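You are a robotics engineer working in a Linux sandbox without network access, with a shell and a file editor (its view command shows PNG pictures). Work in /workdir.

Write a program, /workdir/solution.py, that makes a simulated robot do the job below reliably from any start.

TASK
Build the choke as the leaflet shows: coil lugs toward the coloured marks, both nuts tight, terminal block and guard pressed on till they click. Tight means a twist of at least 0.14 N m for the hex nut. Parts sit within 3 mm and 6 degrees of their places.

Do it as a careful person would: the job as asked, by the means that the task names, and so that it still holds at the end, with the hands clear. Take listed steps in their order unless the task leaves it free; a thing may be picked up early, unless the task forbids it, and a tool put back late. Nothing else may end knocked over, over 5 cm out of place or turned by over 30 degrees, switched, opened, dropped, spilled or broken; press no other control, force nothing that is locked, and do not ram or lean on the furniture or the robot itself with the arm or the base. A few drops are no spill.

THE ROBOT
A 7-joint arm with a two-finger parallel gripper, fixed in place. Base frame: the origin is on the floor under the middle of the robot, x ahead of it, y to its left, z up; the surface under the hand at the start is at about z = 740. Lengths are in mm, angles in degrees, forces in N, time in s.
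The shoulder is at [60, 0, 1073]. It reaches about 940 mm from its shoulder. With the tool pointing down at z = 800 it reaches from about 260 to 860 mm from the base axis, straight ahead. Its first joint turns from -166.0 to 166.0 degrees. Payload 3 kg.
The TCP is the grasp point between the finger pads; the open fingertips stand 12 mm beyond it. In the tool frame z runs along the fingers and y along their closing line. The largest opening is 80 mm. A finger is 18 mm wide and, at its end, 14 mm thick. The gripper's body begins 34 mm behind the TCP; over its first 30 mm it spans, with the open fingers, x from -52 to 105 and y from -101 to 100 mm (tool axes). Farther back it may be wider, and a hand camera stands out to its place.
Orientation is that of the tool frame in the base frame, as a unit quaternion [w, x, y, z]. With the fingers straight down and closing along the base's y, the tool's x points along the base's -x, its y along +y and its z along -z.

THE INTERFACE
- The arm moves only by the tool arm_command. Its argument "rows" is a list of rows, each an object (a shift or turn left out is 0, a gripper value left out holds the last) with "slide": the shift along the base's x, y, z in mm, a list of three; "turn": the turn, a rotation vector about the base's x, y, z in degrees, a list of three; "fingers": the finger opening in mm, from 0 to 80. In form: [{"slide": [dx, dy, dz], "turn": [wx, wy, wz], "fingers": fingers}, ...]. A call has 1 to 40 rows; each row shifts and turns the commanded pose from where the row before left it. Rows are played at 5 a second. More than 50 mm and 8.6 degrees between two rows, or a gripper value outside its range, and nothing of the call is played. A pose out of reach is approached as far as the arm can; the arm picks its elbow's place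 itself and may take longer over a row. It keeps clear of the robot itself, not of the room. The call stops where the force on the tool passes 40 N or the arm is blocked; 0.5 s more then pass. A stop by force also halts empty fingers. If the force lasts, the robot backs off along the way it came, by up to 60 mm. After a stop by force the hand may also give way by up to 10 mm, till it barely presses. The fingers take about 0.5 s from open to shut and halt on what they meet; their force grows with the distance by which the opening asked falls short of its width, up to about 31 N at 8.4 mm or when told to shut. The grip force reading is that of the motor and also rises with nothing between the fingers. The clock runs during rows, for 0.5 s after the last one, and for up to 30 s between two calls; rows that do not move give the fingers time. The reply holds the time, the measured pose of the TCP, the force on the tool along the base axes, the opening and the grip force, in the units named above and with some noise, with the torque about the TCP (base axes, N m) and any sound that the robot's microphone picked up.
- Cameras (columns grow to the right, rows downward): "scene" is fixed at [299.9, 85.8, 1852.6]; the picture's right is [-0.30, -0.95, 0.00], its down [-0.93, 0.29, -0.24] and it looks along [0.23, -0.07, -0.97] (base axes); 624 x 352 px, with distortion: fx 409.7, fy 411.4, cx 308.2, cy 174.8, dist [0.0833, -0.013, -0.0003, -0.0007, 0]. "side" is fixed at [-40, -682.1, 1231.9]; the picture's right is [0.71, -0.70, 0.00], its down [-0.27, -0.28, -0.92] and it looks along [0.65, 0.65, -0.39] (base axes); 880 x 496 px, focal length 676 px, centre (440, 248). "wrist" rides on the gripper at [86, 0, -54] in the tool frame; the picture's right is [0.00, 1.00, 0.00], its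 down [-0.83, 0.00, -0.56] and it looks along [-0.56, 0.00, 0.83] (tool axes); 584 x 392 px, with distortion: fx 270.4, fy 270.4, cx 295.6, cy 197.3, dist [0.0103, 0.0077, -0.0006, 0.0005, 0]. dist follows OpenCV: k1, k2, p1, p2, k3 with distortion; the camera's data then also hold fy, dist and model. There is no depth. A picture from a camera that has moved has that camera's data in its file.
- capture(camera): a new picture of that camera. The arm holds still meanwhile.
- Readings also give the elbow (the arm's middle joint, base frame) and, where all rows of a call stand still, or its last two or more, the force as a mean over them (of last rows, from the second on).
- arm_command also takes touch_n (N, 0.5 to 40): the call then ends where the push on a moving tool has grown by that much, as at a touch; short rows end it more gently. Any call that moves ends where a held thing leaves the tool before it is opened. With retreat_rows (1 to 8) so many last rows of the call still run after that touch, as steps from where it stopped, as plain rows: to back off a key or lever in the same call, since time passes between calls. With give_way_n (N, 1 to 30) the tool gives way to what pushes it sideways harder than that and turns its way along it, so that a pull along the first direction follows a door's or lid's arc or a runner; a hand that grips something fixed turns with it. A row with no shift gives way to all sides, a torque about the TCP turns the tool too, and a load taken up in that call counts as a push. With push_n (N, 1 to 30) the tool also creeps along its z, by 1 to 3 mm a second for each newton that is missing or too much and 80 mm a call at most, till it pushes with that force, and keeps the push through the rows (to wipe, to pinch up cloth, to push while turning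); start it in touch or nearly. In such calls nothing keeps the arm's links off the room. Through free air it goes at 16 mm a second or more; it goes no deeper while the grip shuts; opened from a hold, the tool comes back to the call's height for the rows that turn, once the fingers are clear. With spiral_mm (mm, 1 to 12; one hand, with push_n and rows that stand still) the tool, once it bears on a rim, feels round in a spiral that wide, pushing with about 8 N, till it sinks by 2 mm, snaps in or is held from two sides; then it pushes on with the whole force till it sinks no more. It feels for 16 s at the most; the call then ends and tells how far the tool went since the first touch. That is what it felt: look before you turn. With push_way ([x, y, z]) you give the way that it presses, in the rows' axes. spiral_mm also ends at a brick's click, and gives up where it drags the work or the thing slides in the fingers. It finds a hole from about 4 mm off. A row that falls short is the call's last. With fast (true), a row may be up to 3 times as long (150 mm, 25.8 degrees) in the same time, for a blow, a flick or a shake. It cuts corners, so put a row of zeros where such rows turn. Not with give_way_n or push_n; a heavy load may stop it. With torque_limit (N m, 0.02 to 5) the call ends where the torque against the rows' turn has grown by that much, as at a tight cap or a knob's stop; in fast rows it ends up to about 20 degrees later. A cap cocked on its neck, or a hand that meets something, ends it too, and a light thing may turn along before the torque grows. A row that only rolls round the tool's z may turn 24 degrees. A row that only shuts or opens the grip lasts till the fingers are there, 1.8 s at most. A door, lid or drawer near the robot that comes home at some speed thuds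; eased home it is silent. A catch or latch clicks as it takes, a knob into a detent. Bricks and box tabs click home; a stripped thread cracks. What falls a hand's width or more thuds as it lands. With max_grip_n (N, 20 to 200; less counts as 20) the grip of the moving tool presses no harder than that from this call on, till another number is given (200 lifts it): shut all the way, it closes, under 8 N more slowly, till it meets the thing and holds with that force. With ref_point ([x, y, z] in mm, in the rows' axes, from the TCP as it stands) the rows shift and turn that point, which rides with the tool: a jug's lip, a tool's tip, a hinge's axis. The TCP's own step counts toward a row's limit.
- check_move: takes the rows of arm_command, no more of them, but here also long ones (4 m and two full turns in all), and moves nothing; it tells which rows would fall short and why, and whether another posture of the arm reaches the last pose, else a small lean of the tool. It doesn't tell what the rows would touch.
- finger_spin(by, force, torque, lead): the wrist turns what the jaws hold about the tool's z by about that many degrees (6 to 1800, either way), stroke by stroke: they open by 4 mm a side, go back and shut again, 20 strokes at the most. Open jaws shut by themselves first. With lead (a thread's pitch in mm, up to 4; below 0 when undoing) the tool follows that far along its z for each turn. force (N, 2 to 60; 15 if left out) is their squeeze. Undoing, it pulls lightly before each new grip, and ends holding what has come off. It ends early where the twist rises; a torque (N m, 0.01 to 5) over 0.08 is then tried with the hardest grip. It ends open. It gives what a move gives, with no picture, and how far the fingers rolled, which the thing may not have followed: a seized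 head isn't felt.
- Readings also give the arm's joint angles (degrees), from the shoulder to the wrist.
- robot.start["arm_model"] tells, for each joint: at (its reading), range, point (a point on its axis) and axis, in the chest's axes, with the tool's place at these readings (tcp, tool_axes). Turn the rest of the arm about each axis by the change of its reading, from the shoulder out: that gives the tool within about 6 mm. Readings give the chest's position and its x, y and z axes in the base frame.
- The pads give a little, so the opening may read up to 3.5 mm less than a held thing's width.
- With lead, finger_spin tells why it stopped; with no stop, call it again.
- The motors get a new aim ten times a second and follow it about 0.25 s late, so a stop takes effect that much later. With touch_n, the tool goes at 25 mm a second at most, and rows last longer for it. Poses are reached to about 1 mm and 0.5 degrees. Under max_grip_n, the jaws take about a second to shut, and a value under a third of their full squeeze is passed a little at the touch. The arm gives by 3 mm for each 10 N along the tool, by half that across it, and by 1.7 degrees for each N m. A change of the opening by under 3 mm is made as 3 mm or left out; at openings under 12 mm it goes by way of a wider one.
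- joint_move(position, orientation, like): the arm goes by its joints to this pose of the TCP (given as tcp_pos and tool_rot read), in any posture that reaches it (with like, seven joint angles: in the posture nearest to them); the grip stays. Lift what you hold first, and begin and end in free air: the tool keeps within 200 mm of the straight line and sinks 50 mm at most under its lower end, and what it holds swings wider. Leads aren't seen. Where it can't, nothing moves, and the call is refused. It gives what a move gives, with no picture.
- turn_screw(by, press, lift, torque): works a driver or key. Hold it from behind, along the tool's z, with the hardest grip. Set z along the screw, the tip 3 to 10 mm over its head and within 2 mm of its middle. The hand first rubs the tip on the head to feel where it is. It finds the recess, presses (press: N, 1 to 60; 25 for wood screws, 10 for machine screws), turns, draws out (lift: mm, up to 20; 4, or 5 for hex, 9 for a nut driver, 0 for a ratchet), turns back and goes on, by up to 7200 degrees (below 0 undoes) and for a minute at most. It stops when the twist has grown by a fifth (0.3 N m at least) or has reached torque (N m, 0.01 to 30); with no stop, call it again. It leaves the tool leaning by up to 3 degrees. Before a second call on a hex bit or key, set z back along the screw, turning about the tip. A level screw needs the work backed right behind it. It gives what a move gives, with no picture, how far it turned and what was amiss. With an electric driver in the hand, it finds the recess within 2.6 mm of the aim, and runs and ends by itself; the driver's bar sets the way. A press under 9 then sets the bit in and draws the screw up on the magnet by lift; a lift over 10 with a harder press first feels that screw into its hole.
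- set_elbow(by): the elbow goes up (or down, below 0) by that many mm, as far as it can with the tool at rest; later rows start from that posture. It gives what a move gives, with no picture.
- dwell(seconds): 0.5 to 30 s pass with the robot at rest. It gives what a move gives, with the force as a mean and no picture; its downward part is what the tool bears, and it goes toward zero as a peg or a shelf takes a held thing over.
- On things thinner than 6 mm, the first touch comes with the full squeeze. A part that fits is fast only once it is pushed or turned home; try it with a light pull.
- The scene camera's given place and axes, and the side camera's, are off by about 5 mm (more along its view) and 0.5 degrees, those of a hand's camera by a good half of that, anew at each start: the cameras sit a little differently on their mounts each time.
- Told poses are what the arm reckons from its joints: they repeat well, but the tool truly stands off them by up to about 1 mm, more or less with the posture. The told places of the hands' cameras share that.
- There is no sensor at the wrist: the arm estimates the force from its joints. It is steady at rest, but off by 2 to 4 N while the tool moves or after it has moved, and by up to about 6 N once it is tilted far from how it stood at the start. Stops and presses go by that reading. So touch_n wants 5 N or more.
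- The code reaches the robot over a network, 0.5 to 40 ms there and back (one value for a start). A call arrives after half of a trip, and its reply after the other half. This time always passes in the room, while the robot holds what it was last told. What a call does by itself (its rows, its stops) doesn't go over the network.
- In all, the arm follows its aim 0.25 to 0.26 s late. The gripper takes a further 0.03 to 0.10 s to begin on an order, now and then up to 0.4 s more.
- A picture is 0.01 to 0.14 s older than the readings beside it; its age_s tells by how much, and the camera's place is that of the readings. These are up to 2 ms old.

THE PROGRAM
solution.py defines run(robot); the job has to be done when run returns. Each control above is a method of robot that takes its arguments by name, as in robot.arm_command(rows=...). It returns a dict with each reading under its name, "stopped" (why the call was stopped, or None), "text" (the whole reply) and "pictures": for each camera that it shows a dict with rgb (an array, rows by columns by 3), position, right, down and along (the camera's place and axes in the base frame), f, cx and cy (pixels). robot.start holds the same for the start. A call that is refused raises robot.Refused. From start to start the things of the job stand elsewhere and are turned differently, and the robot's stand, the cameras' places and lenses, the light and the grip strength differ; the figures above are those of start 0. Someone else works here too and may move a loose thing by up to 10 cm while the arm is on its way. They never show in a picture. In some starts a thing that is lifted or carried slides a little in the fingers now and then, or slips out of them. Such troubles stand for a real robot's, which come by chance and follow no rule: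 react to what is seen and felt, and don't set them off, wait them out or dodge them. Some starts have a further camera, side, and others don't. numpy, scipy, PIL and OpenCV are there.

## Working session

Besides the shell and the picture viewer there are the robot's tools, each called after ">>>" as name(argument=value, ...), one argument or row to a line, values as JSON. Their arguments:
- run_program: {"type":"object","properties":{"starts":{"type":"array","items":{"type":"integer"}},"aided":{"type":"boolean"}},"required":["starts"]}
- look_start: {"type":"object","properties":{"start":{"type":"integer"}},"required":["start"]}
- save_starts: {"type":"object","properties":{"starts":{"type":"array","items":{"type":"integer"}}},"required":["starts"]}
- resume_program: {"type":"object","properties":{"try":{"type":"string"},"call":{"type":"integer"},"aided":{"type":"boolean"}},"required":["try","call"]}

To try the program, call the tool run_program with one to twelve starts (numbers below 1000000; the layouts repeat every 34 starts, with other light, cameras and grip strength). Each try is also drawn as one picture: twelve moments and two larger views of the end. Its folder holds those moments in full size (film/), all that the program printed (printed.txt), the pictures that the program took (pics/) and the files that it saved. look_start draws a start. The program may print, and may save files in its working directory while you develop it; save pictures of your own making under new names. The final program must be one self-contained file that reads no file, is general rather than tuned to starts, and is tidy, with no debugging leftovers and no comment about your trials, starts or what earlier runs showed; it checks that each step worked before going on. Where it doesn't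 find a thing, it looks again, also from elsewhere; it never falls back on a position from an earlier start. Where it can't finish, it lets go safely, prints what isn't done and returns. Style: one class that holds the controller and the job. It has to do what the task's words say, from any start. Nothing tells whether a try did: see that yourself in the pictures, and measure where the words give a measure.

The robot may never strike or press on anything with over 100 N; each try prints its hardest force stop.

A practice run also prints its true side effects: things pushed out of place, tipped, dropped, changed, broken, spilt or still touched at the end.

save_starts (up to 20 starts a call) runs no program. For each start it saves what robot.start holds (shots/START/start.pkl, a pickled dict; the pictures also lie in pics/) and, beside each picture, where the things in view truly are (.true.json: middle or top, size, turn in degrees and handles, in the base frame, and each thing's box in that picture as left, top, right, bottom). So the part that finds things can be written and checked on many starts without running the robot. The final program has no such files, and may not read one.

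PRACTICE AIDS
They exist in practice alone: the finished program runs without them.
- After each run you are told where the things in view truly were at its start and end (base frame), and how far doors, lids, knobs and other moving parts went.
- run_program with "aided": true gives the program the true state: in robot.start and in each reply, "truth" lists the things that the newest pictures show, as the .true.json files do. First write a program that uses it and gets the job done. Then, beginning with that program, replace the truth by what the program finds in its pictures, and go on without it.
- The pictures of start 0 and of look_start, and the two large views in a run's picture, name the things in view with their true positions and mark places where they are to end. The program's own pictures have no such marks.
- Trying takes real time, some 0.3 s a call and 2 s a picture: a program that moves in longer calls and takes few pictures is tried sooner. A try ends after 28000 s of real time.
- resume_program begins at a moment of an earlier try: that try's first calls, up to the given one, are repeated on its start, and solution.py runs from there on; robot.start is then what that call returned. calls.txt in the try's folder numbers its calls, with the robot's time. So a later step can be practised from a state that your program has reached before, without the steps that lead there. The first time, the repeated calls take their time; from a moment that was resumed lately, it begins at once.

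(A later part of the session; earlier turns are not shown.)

```bash
cd /workdir && sed -n 1,420p src/f_control.py
```

```text
# ---------------------------------------------------------------- the controller and the job

TOUCH = 8.  # N
STANDOFF = 55.
PAD = np.array([(x, 0, z) for x in np.linspace(-8, 8, 9) for z in np.linspace(-5, 11.5, 12)])
PAD_CELL = 2.8
ALL_LEANS = (0, *(side * lean for lean in (10, 18, 25, 32, 39, 46, 55, 62, 69) for side in (-1, 1)))


class ChokeBuilder:
    """Moves the robot, keeps track of what is where, and does the job.

    A method raises RuntimeError where something goes wrong that another attempt may mend.
    """

    def __init__(self, robot):
        self.robot = robot
        self.arm = make_arm(robot.start)
        self.read(robot.start)
        self.aim = self.tool
        self.mount = np.eye(4)
        self.grey = np.array([130., 127., 121.])
        self.bench = 740.
        self.ground = [thing('bench', shift(z=self.bench), BENCH, margin=.6)]
        self.things = []
        self.lost = []
        self.sweeps = 0
        self.core = None
        self.built = {}
        self.held = self.grasp = self.width = None
        self.clicked = False

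    # ------------------------------------------------------------ moving

    def read(self, reply):
        w, x, y, z = reply['tool_rot']
        self.tool = pose(Rotation.from_quat([x, y, z, w]).as_matrix(), reply['tcp_pos'])
        self.opening = reply['gripper_width']
        self.reply = reply

    def follow(self, path, opening=None, **options):
        """Plays a list of tool poses, one a row.  Tells whether the call ran to its end."""
        for first in range(0, len(path), 40):
            part = path[first:first + 40]
            steps = [step_between(a, b) for a, b in zip([self.aim] + part, part)]
            rows = [{'slide': s[:3].tolist(), 'turn': s[3:].tolist()} for s in steps]
            if opening is not None:
                rows[0]['fingers'] = float(np.clip(opening, 0, 80))
            self.read(self.robot.arm_command(rows=rows, **options))
            ended = not self.reply['stopped'] and gap(self.tool, part[-1]) < 6
            self.aim = part[-1] if ended else self.stopping_place([self.aim] + part)
            self.note_stop(ended)
            self.check_hold()
            if not ended:
                return False
        return True

    def stopping_place(self, path):
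        """The commanded pose after a stop: the point of the path that is next to the tool."""
        fine = [path[0]] + [T for a, b in zip(path, path[1:]) for T in self.line(a, b, .4, .4)]
        nearest = min(fine, key=lambda T: gap(T, self.tool) + 30 * np.abs(T - self.tool)[:3, :3].max())
        return nearest if gap(nearest, self.tool) < 3 else self.tool

    @staticmethod
    def line(A, B, stride=25., degrees=6.):
        step = step_between(A, B)
        count = int(max(np.linalg.norm(step[:3]) / stride, np.linalg.norm(step[3:]) / degrees)) + 1
        return [stepped(A, step * k / count) for k in range(1, count + 1)]

    def move(self, goal, stride=20., **options):
        return self.follow(self.line(self.aim, goal, stride), **options)

    def rise(self, height, stride=20., **options):
        return self.move(shift(z=height) @ self.aim, stride, **options)

    def set_fingers(self, opening):
        self.follow([self.aim], opening)

    def grip(self, width):
        """Shuts the fingers, again if a jolt halts them.  Tells whether they squeeze something of about that width."""
        any(self.follow([self.aim], 0) for _ in range(3))
        self.note('grip', self.opening, self.reply['grasp_force'])
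        return -3.5 < self.opening - width < 2.5 and self.reply['grasp_force'] > 10

    def settle(self, goal):
        """Comes down to a pose as exactly as the friction in the joints lets it."""
        end = goal
        for attempt in range(8):
            start = shift(z=3) @ end
            if not self.follow(self.line(self.aim, start, 15) + [start] + self.line(start, end, 2)):
                raise RuntimeError('the hand met something on its way')
            error = step_between(self.tool, goal)
            self.note('settle', error)
            if max(np.linalg.norm(error[:2]), abs(error[5]) * self.held.shape.radius / 80) < .3 + attempt / 30:
                break
            end = stepped(end, .7 * error)
        self.aim = self.tool

    def arc(self, a, b):
        """Poses from one set of polar values to another, starting and ending gently."""
        rough = [from_polar(self.arm, a + (b - a) * k / 8) for k in range(9)]
        steps = np.array([step_between(A, B) for A, B in zip(rough, rough[1:])])
        stride, degrees = (36, 7) if self.held else (46, 8)
        length = 8 * max(np.linalg.norm(steps[:, :3], axis=1).max() / stride,
                         np.linalg.norm(steps[:, 3:], axis=1).max() / degrees)
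        if length < .01:
            return []
        count = int(length) + 3
        speeds = np.minimum(1, np.minimum(np.arange(1, count + 1), np.arange(count, 0, -1)) / 3)
        if speeds.sum() < length:
            speeds = np.insert(speeds, count // 2, 1.)
        return [from_polar(self.arm, a + (b - a) * k) for k in np.cumsum(speeds) / speeds.sum()]

    def route(self, start, goal, opening):
        """The lowest clear way up, across and down to a pose, or None."""
        a, b = polar(self.arm, start), polar(self.arm, goal)
        lowest = max(a[2], b[2])
        if gap(start, goal) > 70:
            lowest = max(lowest, self.bench + (110 if self.held else 85))
        for radius, lift in [(radius, lift) for radius in (1000, 620, 480) for lift in (0, 30, 60, 100, 150, 220)]:
            stops = [np.r_[v[0], min(v[1], r), lowest + lift, v[3:]]
                     for v, r in ((a, 1000), (a, radius), (b, radius), (b, 1000))]
            across = [T for u, v in zip(stops, stops[1:]) for T in self.arc(u, v)]
            path = self.arc(a, stops[0]) + across + self.arc(stops[-1], b) or [goal]
            if all(self.room(T, opening, carrying=True) > 8 for T in across) and self.reaches(path[1:] + [goal]).min() > -3:
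                return path
        return None

    def travel(self, goal, opening=None):
        path = self.route(self.aim, goal, max(self.opening, opening or 0))
        if path is None:
            raise RuntimeError('there is no clear way for the arm')
        if not self.follow(path + [goal], opening):
            raise RuntimeError('the arm was stopped on its way')

    # ------------------------------------------------------------ what the hand can do where

    def others(self, *but):
        return [o for o in self.things if o is not self.held and not any(o is b for b in but)]

    def loose(self):
        return [o for o in self.others() if o.kind in PARTS and not o.seated]

    def room(self, T, opening, but=None, carrying=False, things=None):
        """The room that the hand has at pose T, beyond what it should leave around everything."""
        jaws = fingers(round(opening))
        least = 30.
        for other in self.ground + self.others() if things is None else things:
            least = min(least, clearance(PALM, T, other.shape, other.pose) - max(other.margin, 2.5))
            if other is not but:
                least = min(least, clearance(jaws, T, other.shape, other.pose) - other.margin)
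            if carrying and self.held:
                least = min(least, clearance(self.held.shape, T @ inv(self.grasp), other.shape, other.pose))
            if least < -12:
                break
        return least

    def reaches(self, poses, but=None):
        """For each pose, the degrees that the joints have to spare; below 0 if the arm can't be there."""
        joints, spare = postures(self.arm, poses)
        balls = forearms(self.arm, joints).reshape(-1, 3)
        for other in self.ground + self.others(but):
            local = apply(inv(other.pose), balls)
            hit = ((local > other.shape.low - FOREARM_RADIUS) & (local < other.shape.high + FOREARM_RADIUS)).all(1)
            if hit.any():
                hit[hit] = outside(other.shape, local[hit]) < FOREARM_RADIUS
                spare[hit.reshape(len(spare), -1).any(1)] = -10.
        return spare

    def grasps(self, part, leans):
        """The ways to take a part as it lies, the cheapest first.  G is the tool's pose in the part's frame."""
        spec, R = KINDS[part.kind], part.pose[:3, :3]
        found = []
        for line, width, at in spec.grips:
            if abs(R @ line @ UP) > .45:
                continue
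            down = -upward(part)
            if abs(down @ line) > .1:
                continue
            for y in (line, -line):
                for lean in leans:
                    z = rotation(y * lean) @ down
                    G = pose(np.array([np.cross(y, z), y, z]).T, at - PAD_MIDDLE * z)
                    beyond = (apply(G, fingers(round(width)).corners) @ down).max() - np.abs(spec.half * down).sum()
                    G = shift(*-down * max(0, beyond + (2 if part.kind == 'nut' and not lean else .7))) @ G
                    if apply(part.pose @ G, PALM.corners)[:, 2].min() > self.bench:
                        found.append(SimpleNamespace(G=G, width=width, lean=lean, cost=abs(lean) / 10))
        ends = [T for g in found for T in (part.pose @ g.G, part.pose @ g.G @ shift(z=-STANDOFF),
                                           shift(z=STANDOFF) @ part.pose @ g.G)]
        spare = self.reaches(ends, but=part).reshape(-1, 3).min(1) if found else []
        for g, degrees in zip(found, spare):
            g.cost += max(0, 14 - degrees) / 4
        return sorted((g for g, degrees in zip(found, spare) if degrees > 3), key=lambda g: g.cost)

    def fit_fingers(self, part, g):
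        """Draws a grasp back till the fingers clear the ground, and picks the opening.

        Adds to the grasp's cost, and tells whether it can be used.
        """
        near = [o for o in self.ground + self.others() if gap(o.pose, part.pose) < o.shape.radius + 320]
        back = unit(part.pose[2, :3] - g.G[:3, 1] * (part.pose[2, :3] @ g.G[:3, 1]))
        for slack in (14, 9, 5):
            opening, G = min(g.width + slack, 80), g.G
            for _ in range(3):
                short = -min(clearance(fingers(round(opening)), part.pose @ G, o.shape, o.pose) - o.margin
                             for o in self.ground)
                G = shift(*back * max(short, 0)) @ G
            covered = PAD_CELL * (np.abs(apply(G, PAD)) <= KINDS[part.kind].half).all(1).sum()
            if covered > 35 and all(self.room(part.pose @ G @ shift(z=-h), opening + min(h / 4, 3), part, things=near) > -.2
                                    for h in (0, 12, 30)):
                tight = 4 - self.room(part.pose @ G, opening, part, things=[o for o in near if o.margin > 1])
                g.G, g.opening = G, opening
                g.cost += (14 - slack) / 6 + max(0, 105 - covered) / 25 + max(0, tight) / 4
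                return True
        return False

    def way_on(self, step, G, opening, but=None):
        """How to bring a part that is held as G onto the core: (cost, which like pose, height to let go at), or None."""
        seat = self.core.pose @ step.seat
        half = KINDS[step.kind].half
        most = max(0, step.rim - step.seat[2, 3] + half[2] - 4) if step.kind in ('collar', 'coil') else 0
        built = [self.core] + list(self.built.values())
        ways = []
        for S in KINDS[step.kind].alike:
            T = seat @ S @ G
            if T[2, 2] > -.8:
                continue
            lift = None
            for h in np.linspace(most, 0, int(most / 3) + 1):
                if (self.room(shift(z=h) @ T, opening, things=built) < 0
                        or self.room(shift(z=h) @ T, opening, things=self.others(but, *built)) < 0):
                    break
                lift = h
            if lift is not None:
                spare = self.reaches([shift(z=lift) @ T, shift(z=160 - step.seat[2, 3] + half[2]) @ T], but).min()
                if spare > 3:
                    ways.append((lift / 15 + max(0, (70 if step.kind == 'nut' else 14) - spare) / 12, S, lift))
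        return min(ways, key=lambda way: way[0], default=None)

    def plan_direct(self, part, step):
        """The best grasp with which the part can go straight onto the core, or None."""
        if flips_needed(part.kind, upward(part)):
            return None
        best = None
        for g in self.grasps(part, ALL_LEANS[:5] if step.kind in ('collar', 'coil', 'yoke') else (0,)):
            if best and g.cost >= best.cost:
                break
            if g.width == KINDS[part.kind].grips[0][1] and self.fit_fingers(part, g):
                way = self.way_on(step, g.G, g.width + 8, but=part)
                if way:
                    g.cost += way[0]
                    best = g if best is None or g.cost < best.cost else best
        return best

    def free_spots(self, part):
        """Places on the boards to set a part down, the roomiest and handiest first."""
        spots = np.array([apply(board.pose, (x, y, BOARD_TOP)) for board in self.ground[1:]
                          for x in range(-105, 106, 30) for y in range(-90, 91, 30)]).reshape(-1, 3)
        clutter = np.concatenate([apply(o.pose, o.shape.frame[::4]) for o in self.others(part)])
        free = np.linalg.norm(spots[:, None, :2] - clutter[:, :2], axis=2).min(1)
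        radius = np.linalg.norm(spots[:, :2] - self.arm.points[0, :2], axis=1)
        cost = np.maximum(0, 140 - free) + np.abs(radius - 500) / 4 + np.linalg.norm(spots - part.pose[:3, 3], axis=1) / 20
        chosen = []
        for spot in spots[np.argsort(cost)]:
            if len(chosen) < 12 and all(np.linalg.norm(spot - other) > 50 for other in chosen):
                chosen.append(spot)
        return chosen

    def plan_set_down(self, part, G, opening, up, tipped, step=None):
        """The tool's pose for letting a part, held as G, go on a board so that it comes to lie with an axis up.

        tipped: the direction in the part that points up as it is let go.  With a step, the part has to be of use there.
        """
        rests = [turn('z', yaw) @ pose(rotation(swing(tipped, UP))) for yaw in range(0, 360, 20)]
        body, jaws, palm = (apply(rests[0] @ T, shape.corners)[:, 2].min() for T, shape in
                            ((np.eye(4), part.shape), (G, fingers(round(opening))), (G, PALM)))
        height = max(-body, .8 - jaws, 4 - palm)
        if height + body > 4:
            return None
        trials = 0
        for spot in self.free_spots(part):
            poses = [shift(*spot + height * UP) @ R for R in rests]
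            spare = np.minimum(*(self.reaches([P @ G @ shift(z=-d) for P in poses], part) for d in (0, 50)))
            turned = [abs(polar(self.arm, P @ G)[3] - polar(self.arm, part.pose @ G)[3]) for P in poses]
            for k in np.argsort(np.array(turned) / 10 - np.minimum(spare, 30)):
                lying = shift(*spot) @ pose(rotation(swing(poses[k][:3, :3] @ up, UP)) @ poses[k][:3, :3])
                lying = shift(z=spot[2] - apply(lying, part.shape.corners)[:, 2].min()) @ lying
                if (spare[k] > 5 and ground_level(self.ground, apply(lying, 1.1 * part.shape.corners)).min() > spot[2] - 1
                        and all(clearance(part.shape, lying, o.shape, o.pose) > 18 for o in self.others(part))
                        and self.room(poses[k] @ G, opening, things=self.others(part)) > 3):
                    if step is None or self.supposing(part, lying, lambda: self.plan_use(part, step)):
                        return poses[k] @ G
                    trials += 1
                    if trials == 12:
                        return None
        return None

    @staticmethod
    def supposing(part, lying, plan):
        """What a function would plan if a part lay in a certain pose."""
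        now, part.pose = part.pose, lying
        result = plan()
        part.pose = now
        return result

    def plan_use(self, part, step):
        return self.plan_move(part, step) if flips_needed(part.kind, upward(part)) else self.plan_direct(part, step)

    def plan_move(self, part, step=None):
        """A grasp, and a pose to let go at, that bring a part onto free ground and more nearly upright; or None."""
        now = upward(part)
        flips = flips_needed(part.kind, now)
        options = []
        for g in self.grasps(part, ALL_LEANS):
            if not flips:
                options.append((g.cost, g, now, now))
            for up in (side * np.cross(now, g.G[:3, 1]) for side in (-1, 1)):
                if flips_needed(part.kind, up) < flips:
                    for tilt in {'nut': (25, 33), 'coil': (0, 15, 28)}.get(part.kind, (0,)):
                        tipped = rotation(unit(np.cross(up, now)) * tilt) @ up
                        lean = angle(g.G[:3, 2], -tipped)
                        options.append((max(abs(g.lean), lean) / 10 + tilt / 20, g, up, tipped))
        usable = ((g, up, tipped) for _, g, up, tipped in sorted(options, key=lambda option: option[0])
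                  if angle(g.G[:3, 2], -tipped) < 75 and (hasattr(g, 'opening') or self.fit_fingers(part, g)))
        for g, g.up, tipped in islice(usable, 12):
            g.release = self.plan_set_down(part, g.G, g.width + 8, g.up, tipped, step)
            if g.release is not None:
                return g
        return None

    def slid(self, part, motion):
        """Where a part comes to lie after a level motion; None if it would meet a board's edge or another thing."""
        near = [(o, min(4, clearance(part.shape, part.pose, o.shape, o.pose) - .5)) for o in self.others(part)]
        count = int(np.abs(apply(motion(1) @ part.pose, part.shape.corners) - apply(part.pose, part.shape.corners)).max() / 3)
        T = part.pose
        for k in range(count + 1):
            T = motion(1 / (count + 1)) @ T
            points = apply(T, part.shape.frame)
            levels = ground_level(self.ground, points)
            if (levels > points[:, 2] + 4).any() or any(clearance(part.shape, T, o.shape, o.pose, 5) < least for o, least in near):
                return None
            if np.ptp(levels) > 1 or (points[:, 2] - levels).min() > 2:
                T = lay_down(part.shape, T, self.ground)
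        return T

    def pushes(self, part, at, motion):
        """Poses of the shut fingers just behind a point of a part, for pushing it through a motion."""
        ahead = unit(apply(motion(.01), at) - at)
        points = apply(part.pose, part.shape.frame)
        points = points[np.abs((points - at) @ np.cross(UP, ahead)) < 16]
        depth = (points - at) @ ahead
        behind, top = at + ahead * depth.min(), points[depth < depth.min() + 6, 2].max()
        poses = []
        for lean in (0, -15, 15, -30, 30):
            for a in (0, 180, 90, 270):
                R = turn('z', heading(ahead) + a) @ DOWN @ turn('y', lean)
                tips = apply(R, np.concatenate(fingers(0).solids[:2]))
                low = lowest_point(tips)
                T = shift(*behind - low - ahead * (((tips - low) @ ahead).max() + 4)) @ R
                track = np.concatenate([apply(motion(share), tips + T[:3, 3]) for share in np.linspace(0, 1, 7)])
                level = ground_level(self.ground, track).max() + 2
                if level + 3 < top:
                    poses.append(shift(z=level - behind[2]) @ T)
        return poses

    def drags(self, part, at, opening):
        """Poses of the fingertips on top of a part, over a point of it."""
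        top = at + part.pose[:3, :3] @ (upward(part) * KINDS[part.kind].half)
        turned = [turn('z', heading(top - self.arm.points[0]) + a) @ DOWN @ turn('y', lean)
                  for lean in (0, -20, 20, -35, 35, -48, 48) for a in range(0, 360, 30)]
        return [shift(*top - lowest_point(apply(R, fingers(opening).corners))) @ R for R in turned]

    def slides(self, part):
        """Level motions for a part, the simplest first: (whether it is dragged, where it is touched, the motion).

        A long part that is touched near one end swings about the other.
        """
        middle = part.pose[:3, 3]
        axes = [unit(side * axis * (1, 1, 0)) for axis in part.pose[:3, :3].T for side in (1, -1) if abs(axis[2]) < .6]
        inward = unit((self.arm.points[0] - middle) * (1, 1, 0))
        compass = [rotation(a * UP) @ inward for a in (0, 40, -40, 90, -90, 135, -135, 180)]
        ends = [side * part.pose[:3, 0] * KINDS[part.kind].half[0] for side in (1, -1)]
        options = [(length + 90 * dragged, dragged, middle, level_motion(middle, length * direction, 0))
                   for length in (36, 60, 90, 130) for dragged in (False, True)
                   for direction in (compass if dragged else axes)]
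        options += [(60 + 2 * abs(a) + 90 * dragged, dragged, middle + .65 * end, level_motion(middle - end, 0 * end, a))
                    for end in ends if np.hypot(*end[:2]) > 40 for dragged in (False, True)
                    for a in (20, -20, 35, -35, 55, -55)]
        return [option[1:] for option in sorted(options, key=lambda option: option[0])]

    def plan_slide(self, part, step):
        """A way to push or drag a part to where it can be taken, even if it stops a little short; or None."""
        for dragged, at, motion in self.slides(part):
            opening = 14 if dragged and part.kind != 'nut' else 0
            stations = [shift(z=STANDOFF), shift(z=25), shift(), motion(.5), motion(1), shift(z=30) @ motion(1)]
            starts = self.drags(part, at, opening) if dragged else self.pushes(part, at, motion)
            lying = self.slid(part, lambda share: motion(.8 * share)) if starts else None
            if lying is not None and self.supposing(part, lying, lambda: self.plan_move(part, step)) \
                    and self.slid(part, motion) is not None:
                spare = self.reaches([S @ T for T in starts for S in stations], part).reshape(len(starts), -1).min(1)
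                for T, degrees in zip(starts, spare):
                    if degrees > 3 and all(self.room(S @ T, opening, but=part) > 0 for S in stations):
                        return SimpleNamespace(start=T, motion=motion, opening=opening, dragged=dragged, lying=lying)
        return None

    # ------------------------------------------------------------ looking

    def snap(self):
        view = make_view(self.robot.capture(camera='wrist')['pictures']['wrist'], self.mount, self.opening)
        self.tool = view.tool
        if self.held:
            self.held.pose = self.tool @ inv(self.grasp)
            view.blockers = [thing(self.held.kind, self.held.pose)]
        return view

    def look_at(self, point, distance, roll=0., pitch=0., but=None):
        """A picture of a point, from as near to the wanted place as the arm and the room allow."""
        out = point - self.arm.points[0]
        options = sorted(((abs(r) / 30 + abs(p) / 12 + d / 25, r, p, d) for r in range(-90, 91, 30)
```

```bash
cd /workdir && sed -n 420,780p src/f_control.py
```

```text
        options = sorted(((abs(r) / 30 + abs(p) / 12 + d / 25, r, p, d) for r in range(-90, 91, 30)
                          for p in (-24, -12, 0, 12, 24) for d in (0, 35, 70, 130)), key=lambda o: o[0])
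        poses = []
        for _, r, p, d in options:
            R = turn('z', heading(out) + roll + r) @ DOWN @ turn('y', pitch + p)
            poses.append(shift(*point) @ R @ pose(CAMERA[:3, :3]) @ shift(z=-distance - d) @ inv(CAMERA))
        around = point + np.array([(x, y, 6) for x in (-12, 12) for y in (-12, 12)])
        screens = [o for o in self.others(but) if outside(o.shape, apply(inv(o.pose), [point]))[0] > 6]
        poses = [T for T, spare in zip(poses, self.reaches(poses)) if spare > 6]
        for must_clear in (screens, []):
            for T in poses:
                if self.room(T, 80, carrying=True) > 12 and not any(
                        hidden(o.shape, apply(inv(o.pose) @ T, CAMERA[:3, 3]), apply(inv(o.pose), around), 0).any()
                        for o in must_clear):
                    self.travel(T, None if self.held else 80)
                    return self.snap()
        raise RuntimeError('there is no place to look from')

    def overview(self, azimuth, radius, tilt):
        """A picture from high over the bench, with the camera so far out from the shoulder and tilted outward."""
        poses = [shift(*self.arm.points[0, :2], self.bench + 345) @ turn('z', azimuth) @ shift(radius - less)
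                 @ turn('y', -tilt) @ turn('z', 90) @ turn('x', 180) @ inv(CAMERA) for less in range(0, 161, 20)]
        for T, spare in zip(poses, self.reaches(poses)):
            if spare > 5 and self.room(T, 80) > 10:
                self.travel(T, 80)
                break
        return self.snap()

    def plans(self, views, middle, size):
        """A function that lays the views onto a plane at some height over the bench."""
        return lru_cache(None)(lambda level, cell: from_above(views, ground_grid(middle, (size, size), cell),
                                                              self.bench + level))

    def measure(self, kind, T, views, but=None):
        """Fits a thing of some kind to the views, from pose T and from the turns of it that look nearly the same."""
        spec, others = KINDS[kind], self.others(but)
        views = best_views(views, spec.shape, T, 3 if spec.grips else 8)
        spread = (10, 10, 5, 10, 10, 10) if spec.grips else (30, 30, .05, .01, .01, 10)
        first = fit(spec.shape, T, views, (6, 4, 2.5, 1.5), spread, others)
        fits = [first] + [fit(spec.shape, first.pose @ turn('z', a), views, (4, 2.5, 1.5), spread, others)
                          for a in spec.near if first.share > .15]
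        if kind == 'core':
            for f in fits:
                marks = [paint_shares(colours_at(views, apply(f.pose @ shift(x), MARK)), self.grey)[colour]
                         for colour, x in LIMB_X.items()]
                f.proof = f.proof if sorted(marks)[1] > .2 else -np.inf
        best = max(fits, key=lambda f: f.proof)
        found = thing(kind, best.pose, margin={'core': 2., 'leaflet': 8.}.get(kind, .6 if 'board' in kind else 3.))
        found.share, found.proof = best.share, best.proof / len(spec.shape.points)
        if kind == 'coil':
            shares = paint_shares(colours_at(views, apply(found.pose, WINDING), others), self.grey)
            found.colour = max(LIMB_X, key=shares.get) if max(shares[c] for c in LIMB_X) > .03 else None
        return found

    def taken(self, kind, T):
        """Whether a thing of this kind at pose T would be inside something that is known."""
        points = apply(T, KINDS[kind].shape.inner)
        rivals = self.others() + (self.ground[1:] if 'board' in kind or kind == 'leaflet' else [])
        return any((outside(o.shape, apply(inv(o.pose), points)) < -.5).mean() > .1 for o in rivals
                   if gap(o.pose, T) < o.shape.radius + KINDS[kind].shape.radius)

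    def leads(self, kind, lie, views, plan_at, most):
        """The likeliest things of a kind that the views show lying in a certain way."""
        spec, found = KINDS[kind], []
        raised = kind in PARTS or kind == 'spanner'
        points, directions, level = top_edges(spec.shape, lie)
        rest = -apply(lie, spec.shape.corners)[:, 2].min()
        plan = plan_at(8 * round((level + rest + 4 * raised) / 8), 4 if spec.shape.radius > 190 else 2)
        ways = sum((lie @ S @ inv(lie))[2, 2] > .9 for S in spec.alike)
        ways *= len(spec.near) + 1 if abs(lie[2, 2]) > .9 else 1
        for score, x, y, a in likely_places(plan, points, directions, 360 / ways)[:150]:
            if sum(o.proof > 0 for o in found) == most or len(found) > most + 10 or score < .3:
                break
            z = ground_level(self.ground, np.array([[x, y, 0]]))[0] if raised else self.bench
            T = shift(x, y, z + rest) @ turn('z', a) @ lie
            if kind == 'leaflet' and T[:2, 1] @ (x, y) < 0:
                T = T @ turn('z', 180)
            cells = (apply(T, spec.shape.inner)[None, :, :2] - plan.grid.corner) / plan.grid.cell
            shares = paint_shares(sample(plan.colours, cells)[0], self.grey)
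            if (200 < np.hypot(x, y) < 1020 and all(shares[paint] >= least for paint, least in spec.paint.items())
                    and not self.taken(kind, T)):
                found.append(self.measure(kind, lay_down(spec.shape, T, self.ground) if raised else T, views))
                found[-1].rank = score + min(found[-1].proof, .8)
        return [o for o in found if o.proof > (.2 if len(views) > 2 and kind != 'core' else .11)]

    def find_missing(self, kinds, views, plan_at, any_way=False):
        """Searches the views for the things of some kinds that aren't known, and adds what it finds."""
        for kind in kinds:
            spec = KINDS[kind]
            missing = spec.count - sum(o.kind == kind for o in self.ground + self.things)
            lies = spec.lies if any_way else spec.lies[:2 if kind in ('nut', 'yoke') else 1]
            leads = [o for lie in lies if missing > 0
                     for o in self.leads(kind, lie, views, plan_at, missing + (6 if kind == 'nut' else 1))]
            for found in sorted(leads, key=lambda o: -o.rank):
                if missing and not self.taken(kind, found.pose):
                    (self.ground if 'board' in kind else self.things).append(found)
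                    self.note('found', kind, found.colour, untwist(found.pose), found.share, found.proof)
                    missing -= 1

    def forget(self, part):
        self.things = [o for o in self.things if o is not part]
        self.built = {name: o for name, o in self.built.items() if o is not part}
        self.lost.append(part)

    def forget_moved(self, views):
        """Forgets the loose parts that the views should show but don't.  Tells whether there were any."""
        gone = [o for o in self.loose() if best_views(views, o.shape, o.pose, 1, .8, self.others(o))
                and min(gap(view.camera, o.pose) for view in views) < 380
                and self.measure(o.kind, o.pose, views, but=o).share < .28]
        for part in gone:
            self.note('gone', part.kind, part.pose[:3, 3])
            self.forget(part)
        return bool(gone)

    def find_core(self):
        """Looks to either side, farther and farther, till the core is seen.  Gives the views by their azimuth."""
        start = polar(self.arm, self.tool)[0]
        views = {}
        for radius in (370, 520):
            for k in (0, 1, -1, 2, -2, 3, -3, 4, -4, 5, -5):
                azimuth = start - 25 * k * (1 if start > 0 else -1)
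                if abs(azimuth) < 110:
                    view = views[azimuth, radius] = self.overview(azimuth, radius, 12)
                    middle = apply(view.camera, (0, -100, 345))
                    self.find_missing(['core'], list(views.values()), self.plans(list(views.values()), middle, 900))
                    if self.things:
                        self.core = self.things[0]
                        return views
        raise RuntimeError('the core is not to be seen')

    def sweep(self, seen=()):
        """Pictures of the whole bench round the core, near and far; from other places each time."""
        azimuth, radius = polar(self.arm, self.core.pose)[:2]
        side = 1 if polar(self.arm, self.aim)[0] > azimuth else -1
        wider = 1 + .2 * (self.sweeps % 3)
        self.sweeps += 1
        near = [(azimuth + side * wider * a, 370, 12) for a in (50, 25, 0, -25, -50)]
        far = [(azimuth + side * wider * a, max(radius + 90, 570), 23) for a in (-45, -27, -9, 9, 27, 45)]
        return [self.overview(*place) for place in near + far
                if not any(abs(a - place[0]) < 12 and r == place[1] for a, r in seen)]

    def survey(self):
        """Finds the core, how the camera sits on the hand, and everything else on the bench."""
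        self.ground, self.things = self.ground[:1], []
        seen = self.find_core()
        views = list(seen.values()) + self.sweep(seen)
        self.core.pose = self.measure('core', self.core.pose, views, but=self.core).pose
        self.calibrate(views, views)
        plan_at = self.plans(views, self.core.pose[:3, 3], 1400)
        self.find_missing(FURNITURE[:2], views, plan_at)
        if len(self.ground) > 1:
            self.grey = np.median(np.concatenate([colours_at(views, apply(o.pose, o.shape.inner))
                                                  for o in self.ground[1:]]), 0)
        self.find_missing(FURNITURE[2:], views, plan_at)
        middle = apply(self.core.pose, (0, 0, 55))
        self.calibrate([self.look_at(middle, distance, roll, pitch, but=self.core) for distance, roll, pitch in
                        ((240, -70, 0), (230, -30, 25), (260, 0, -10), (230, 40, 25), (240, 80, 0))], views)
        self.find_missing(PARTS, views, self.plans(views, self.core.pose[:3, 3], 1400))
        if len(self.ground + self.things) <= sum(spec.count for spec in KINDS.values()):
            self.search_bench()

    def calibrate(self, views, earlier):
        """Measures how the camera sits on the hand from views of the core, and corrects some earlier views."""
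        T, mount, share = calibrate(self.core.shape, self.core.pose, views, self.mount)
        self.note('calibrated', untwist(mount), untwist(T), share, self.grey)
        if share < .3:
            raise RuntimeError('the core is not where it seemed to be')
        self.core.pose, self.mount = T, mount
        for view in earlier:
            view.camera = view.told @ mount

    def search_bench(self):
        views = self.sweep()
        self.forget_moved(views)
        self.find_missing(FURNITURE + PARTS, views, self.plans(views, self.core.pose[:3, 3], 1500), any_way=True)
        self.lost = []

    def search_lost(self):
        """Looks round the places where parts were that have slipped or been moved."""
        while self.lost:
            middle = np.r_[self.lost[0].pose[:2, 3], self.bench + 10]
            views = [self.look_at(middle, 290, roll, 15, but=self.core) for roll in (-60, 0, 60)]
            self.forget_moved(views)
            self.find_missing(PARTS, views, self.plans(views, middle, 600), any_way=True)
            self.lost = [o for o in self.lost if np.linalg.norm(o.pose[:2, 3] - middle[:2]) > 80]

    def inspect(self, part):
        """Looks closely at a loose part and what is round it.  Gives the part as it is found, or None."""
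        views = [self.look_at(part.pose[:3, 3], 160 + part.shape.radius / 2, but=part)]
        self.forget(part)
        self.forget_moved(views)
        plan_at = self.plans(views, part.pose[:3, 3], 240 + 2 * part.shape.radius)
        leads = [self.measure(part.kind, part.pose, views)]
        leads += [o for lie in KINDS[part.kind].lies for o in self.leads(part.kind, lie, views, plan_at, 2)]
        found = max(leads, key=lambda o: o.proof * (.8 if flips_needed(o.kind, upward(o)) else 1))
        self.note('inspect', part.kind, found.colour, untwist(inv(part.pose) @ found.pose), found.share, [(o.pose[2, 2], o.proof) for o in sorted(leads, key=lambda o: -o.proof)[:4]])
        if found.share > .35 and found.proof > .11:
            found.views = views
            self.things.append(found)
            self.lost = [o for o in self.lost if o is not part]
        self.search_lost()
        return found if any(o is found for o in self.things) else None

    def look_in_hand(self, view):
        """Measures anew how the held part sits between the fingers."""
        view.blockers = []
        part, expected = self.held, self.tool @ inv(self.grasp)
        spread = np.abs(np.r_[self.grasp[:3, :3] @ [3, 1, 3], self.grasp[:3, :3] @ [1, 5, 1]]).clip(1, None)
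        found = fit(part.shape, expected, [view], (8, 5, 3, 2, 1.5), spread)
        if found.share < .5:
            slides = [self.tool @ shift(x, 0, z) @ turn('y', a) @ inv(self.grasp)
                      for x in (-5, 0, 5) for z in (0, 5) for a in (-16, -8, 0, 8, 16)]
            found = max([found] + [fit(part.shape, T, [view], (8, 5, 3, 2, 1.5), spread) for T in slides],
                        key=lambda f: f.proof)
        found = max([found] + [fit(part.shape, shift(*x * self.tool[:3, 0]) @ found.pose, [view], spread=spread)
                               for x in (-2.2, 2.2)], key=lambda f: f.proof)
        self.note('in hand', untwist(inv(expected) @ found.pose), found.share)
        if found.share < .25:
            raise RuntimeError(f'the {part.kind} is not seen in the fingers')
        part.pose, self.grasp = found.pose, inv(found.pose) @ self.tool
        view.blockers = [thing(part.kind, part.pose)]

    # ------------------------------------------------------------ taking and setting down

    def check_hold(self):
        if self.held and self.opening < self.width - 4:
            part, self.held = self.held, None
            part.pose = self.tool @ inv(self.grasp)
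            self.forget(part)
            raise RuntimeError(f'the {part.kind} slipped out of the fingers')

    def check_still_there(self, part):
        view = self.snap()
        if self.forget_moved([view]) or fit(part.shape, part.pose, [view], others=self.others(part)).share < .3:
            raise RuntimeError(f'the {part.kind}, or something near it, has been moved')
        part.views = part.views[-2:] + [view]

    def take(self, part, g):
        """Takes a part and lifts it.  Tells False, with nothing taken, where a nearer look shows it turned otherwise."""
        above = part.pose @ g.G @ shift(z=-STANDOFF)
        self.travel(above, 80 if self.room(above, 80) > 0 else g.opening)
        self.check_still_there(part)
        found = self.measure(part.kind, part.pose, part.views, but=part)
        change, part.pose = untwist(inv(part.pose) @ found.pose), found.pose
        self.note('before grasp', change, found.share)
        if np.abs(change[:3]).max() > 4 or np.abs(change[3:]).max() > 12:
            return False
        goal = self.above_ground(part.pose @ g.G, g.opening)
        local = apply(inv(goal) @ part.pose, part.shape.frame)
        clear = FINGERTIP + 5 - local[np.abs(local[:, 0]) < 12, 2].min()
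        self.follow([self.aim] + self.line(self.aim, goal @ shift(z=-clear - 8), 20), g.opening)
        self.move(goal @ shift(z=-clear), 5)
        for _ in range(2):
            if self.move(goal, 5, touch_n=TOUCH) or gap(self.tool, goal) < 2:
                break
            self.move(goal @ shift(z=-clear), 8)
        else:
            raise RuntimeError(f'the fingers met something beside the {part.kind}')
        if not self.grip(g.width):
            raise RuntimeError(f'the fingers missed the {part.kind}')
        self.held, self.width = part, self.opening
        self.grasp = inv(part.pose) @ self.tool
        self.grasp[:3, 3] += g.G[:3, 1] * (g.G[:3, 1] @ (g.G[:3, 3] - self.grasp[:3, 3]))
        self.grasp[:3, :3] = rotation(swing(self.grasp[:3, 1], g.G[:3, 1])) @ self.grasp[:3, :3]
        self.follow([shift(z=h) @ self.aim for h in (3, 10, 22, 38, 52, 60)])
        return True

    def above_ground(self, T, opening):
        """A pose of the tool, raised so far that the fingers don't touch the ground."""
        return shift(z=max(0, *(o.margin - clearance(fingers(round(opening)), T, o.shape, o.pose)
                                for o in self.ground))) @ T

    def let_go(self):
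        self.held.pose = self.tool @ inv(self.grasp)
        self.held = None
        self.set_fingers(self.opening + 8)

    def set_down(self, release=None, up=None):
        """Sets the held part down on a board, at a planned pose of the tool or else as it hangs now."""
        part = self.held
        if release is None:
            part.pose = self.tool @ inv(self.grasp)
            up = upward(part)
            release = self.plan_set_down(part, self.grasp, self.width + 8, up, up)
            if release is None:
                release = self.plan_set_down(part, self.grasp, self.width + 8, up, self.grasp[:3, :3] @ -UP)
            if release is None:
                raise RuntimeError(f'there is no place to set the {part.kind} down')
        self.travel(shift(z=45) @ release)
        self.move(shift(z=15) @ release, 10)
        self.move(self.above_ground(shift(z=-1.5) @ release, self.width + 8), 3, touch_n=6)
        self.let_go()
        self.move(self.aim @ shift(z=-45), 12)
        lying = pose(rotation(swing(part.pose[:3, :3] @ up, UP)) @ part.pose[:3, :3], part.pose[:3, 3])
        part.pose, part.views = lay_down(part.shape, lying, self.ground), []

    def slide(self, part, plan):
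        """Slides a part over the ground, pushed from behind or dragged under the fingertips."""
        self.travel(shift(z=STANDOFF) @ plan.start, plan.opening)
        self.check_still_there(part)
        if plan.dragged:
            self.move(shift(z=16) @ plan.start, 10)
            self.move(shift(z=-5) @ plan.start, 2, touch_n=6)
        elif not self.move(plan.start, 5, touch_n=TOUCH):
            raise RuntimeError(f'the fingers met something beside the {part.kind}')
        count = len(self.line(self.aim, plan.motion(1) @ self.aim, 4, 2))
        path = [plan.motion(k / count) @ self.aim for k in range(1, count + 1)]
        if plan.dragged:
            self.follow(path, push_n=TOUCH, push_way=(-UP).tolist())
            self.aim = self.tool
        else:
            self.follow(path, touch_n=18)
            self.move(plan.motion(-1 / count) @ self.aim)
        part.pose, part.views = plan.lying, []
        self.rise(30, 10)

    def choose(self, step):
        """The loose part that suits a step best; searches where none is known."""
        self.search_lost()
        for _ in range(3):
            parts = [o for o in self.loose() if o.kind == step.kind and (o.colour == step.colour or not o.views)]
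            parts.sort(key=lambda o: (o.colour != step.colour, gap(o.pose, self.core.pose)))
            if len(parts) > 1 and step.colour is None:
                return next((o for o in parts if self.plan_direct(o, step)), parts[0])
            if parts:
                return parts[0]
            self.search_bench()
        raise RuntimeError(f'no {step.kind} is to be found')

    def fetch(self, step):
        """Takes a part for a step, held so that it can go on.  Moves it, or what is in the way, first if need be."""
        for _ in range(8):
            part = self.inspect(self.choose(step))
            for _ in range(2 if part and part.colour == step.colour else 0):
                g = self.plan_direct(part, step)
                self.note('direct', g and (g.width, g.lean, g.opening, g.cost))
                if g is None:
                    self.make_way(part, step)
                    break
                if self.take(part, g):
                    return
        raise RuntimeError(f'no {step.kind} could be taken')

    def make_way(self, part, step):
        """Moves a part to where, and turns it to how, it can be taken for its step; or moves a neighbour away."""
        (_, width, at), half = KINDS[step.kind].grips[0], KINDS[step.kind].half
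        usual = shift(*at[:2], max(at[2] + PAD_MIDDLE, FINGERTIP + 2 - half[2])) @ DOWN
        seat_free = self.way_on(step, usual, width + 8, but=part)
        spot = part.pose if seat_free else self.core.pose @ step.seat
        near = sorted((o for o in self.loose() if o is not part and gap(o.pose, spot) < o.shape.radius + 150),
                      key=lambda o: gap(o.pose, spot) - o.shape.high[2])
        if seat_free and self.rearrange(part, step):
            return
        for other in near:
            if self.plan_move(other) or self.plan_slide(other, None):
                other = self.inspect(other)
                if other is None or self.rearrange(other, None):
                    return
        raise RuntimeError(f'the {part.kind} lies so that the hand cannot take it')

    def rearrange(self, part, step):
```

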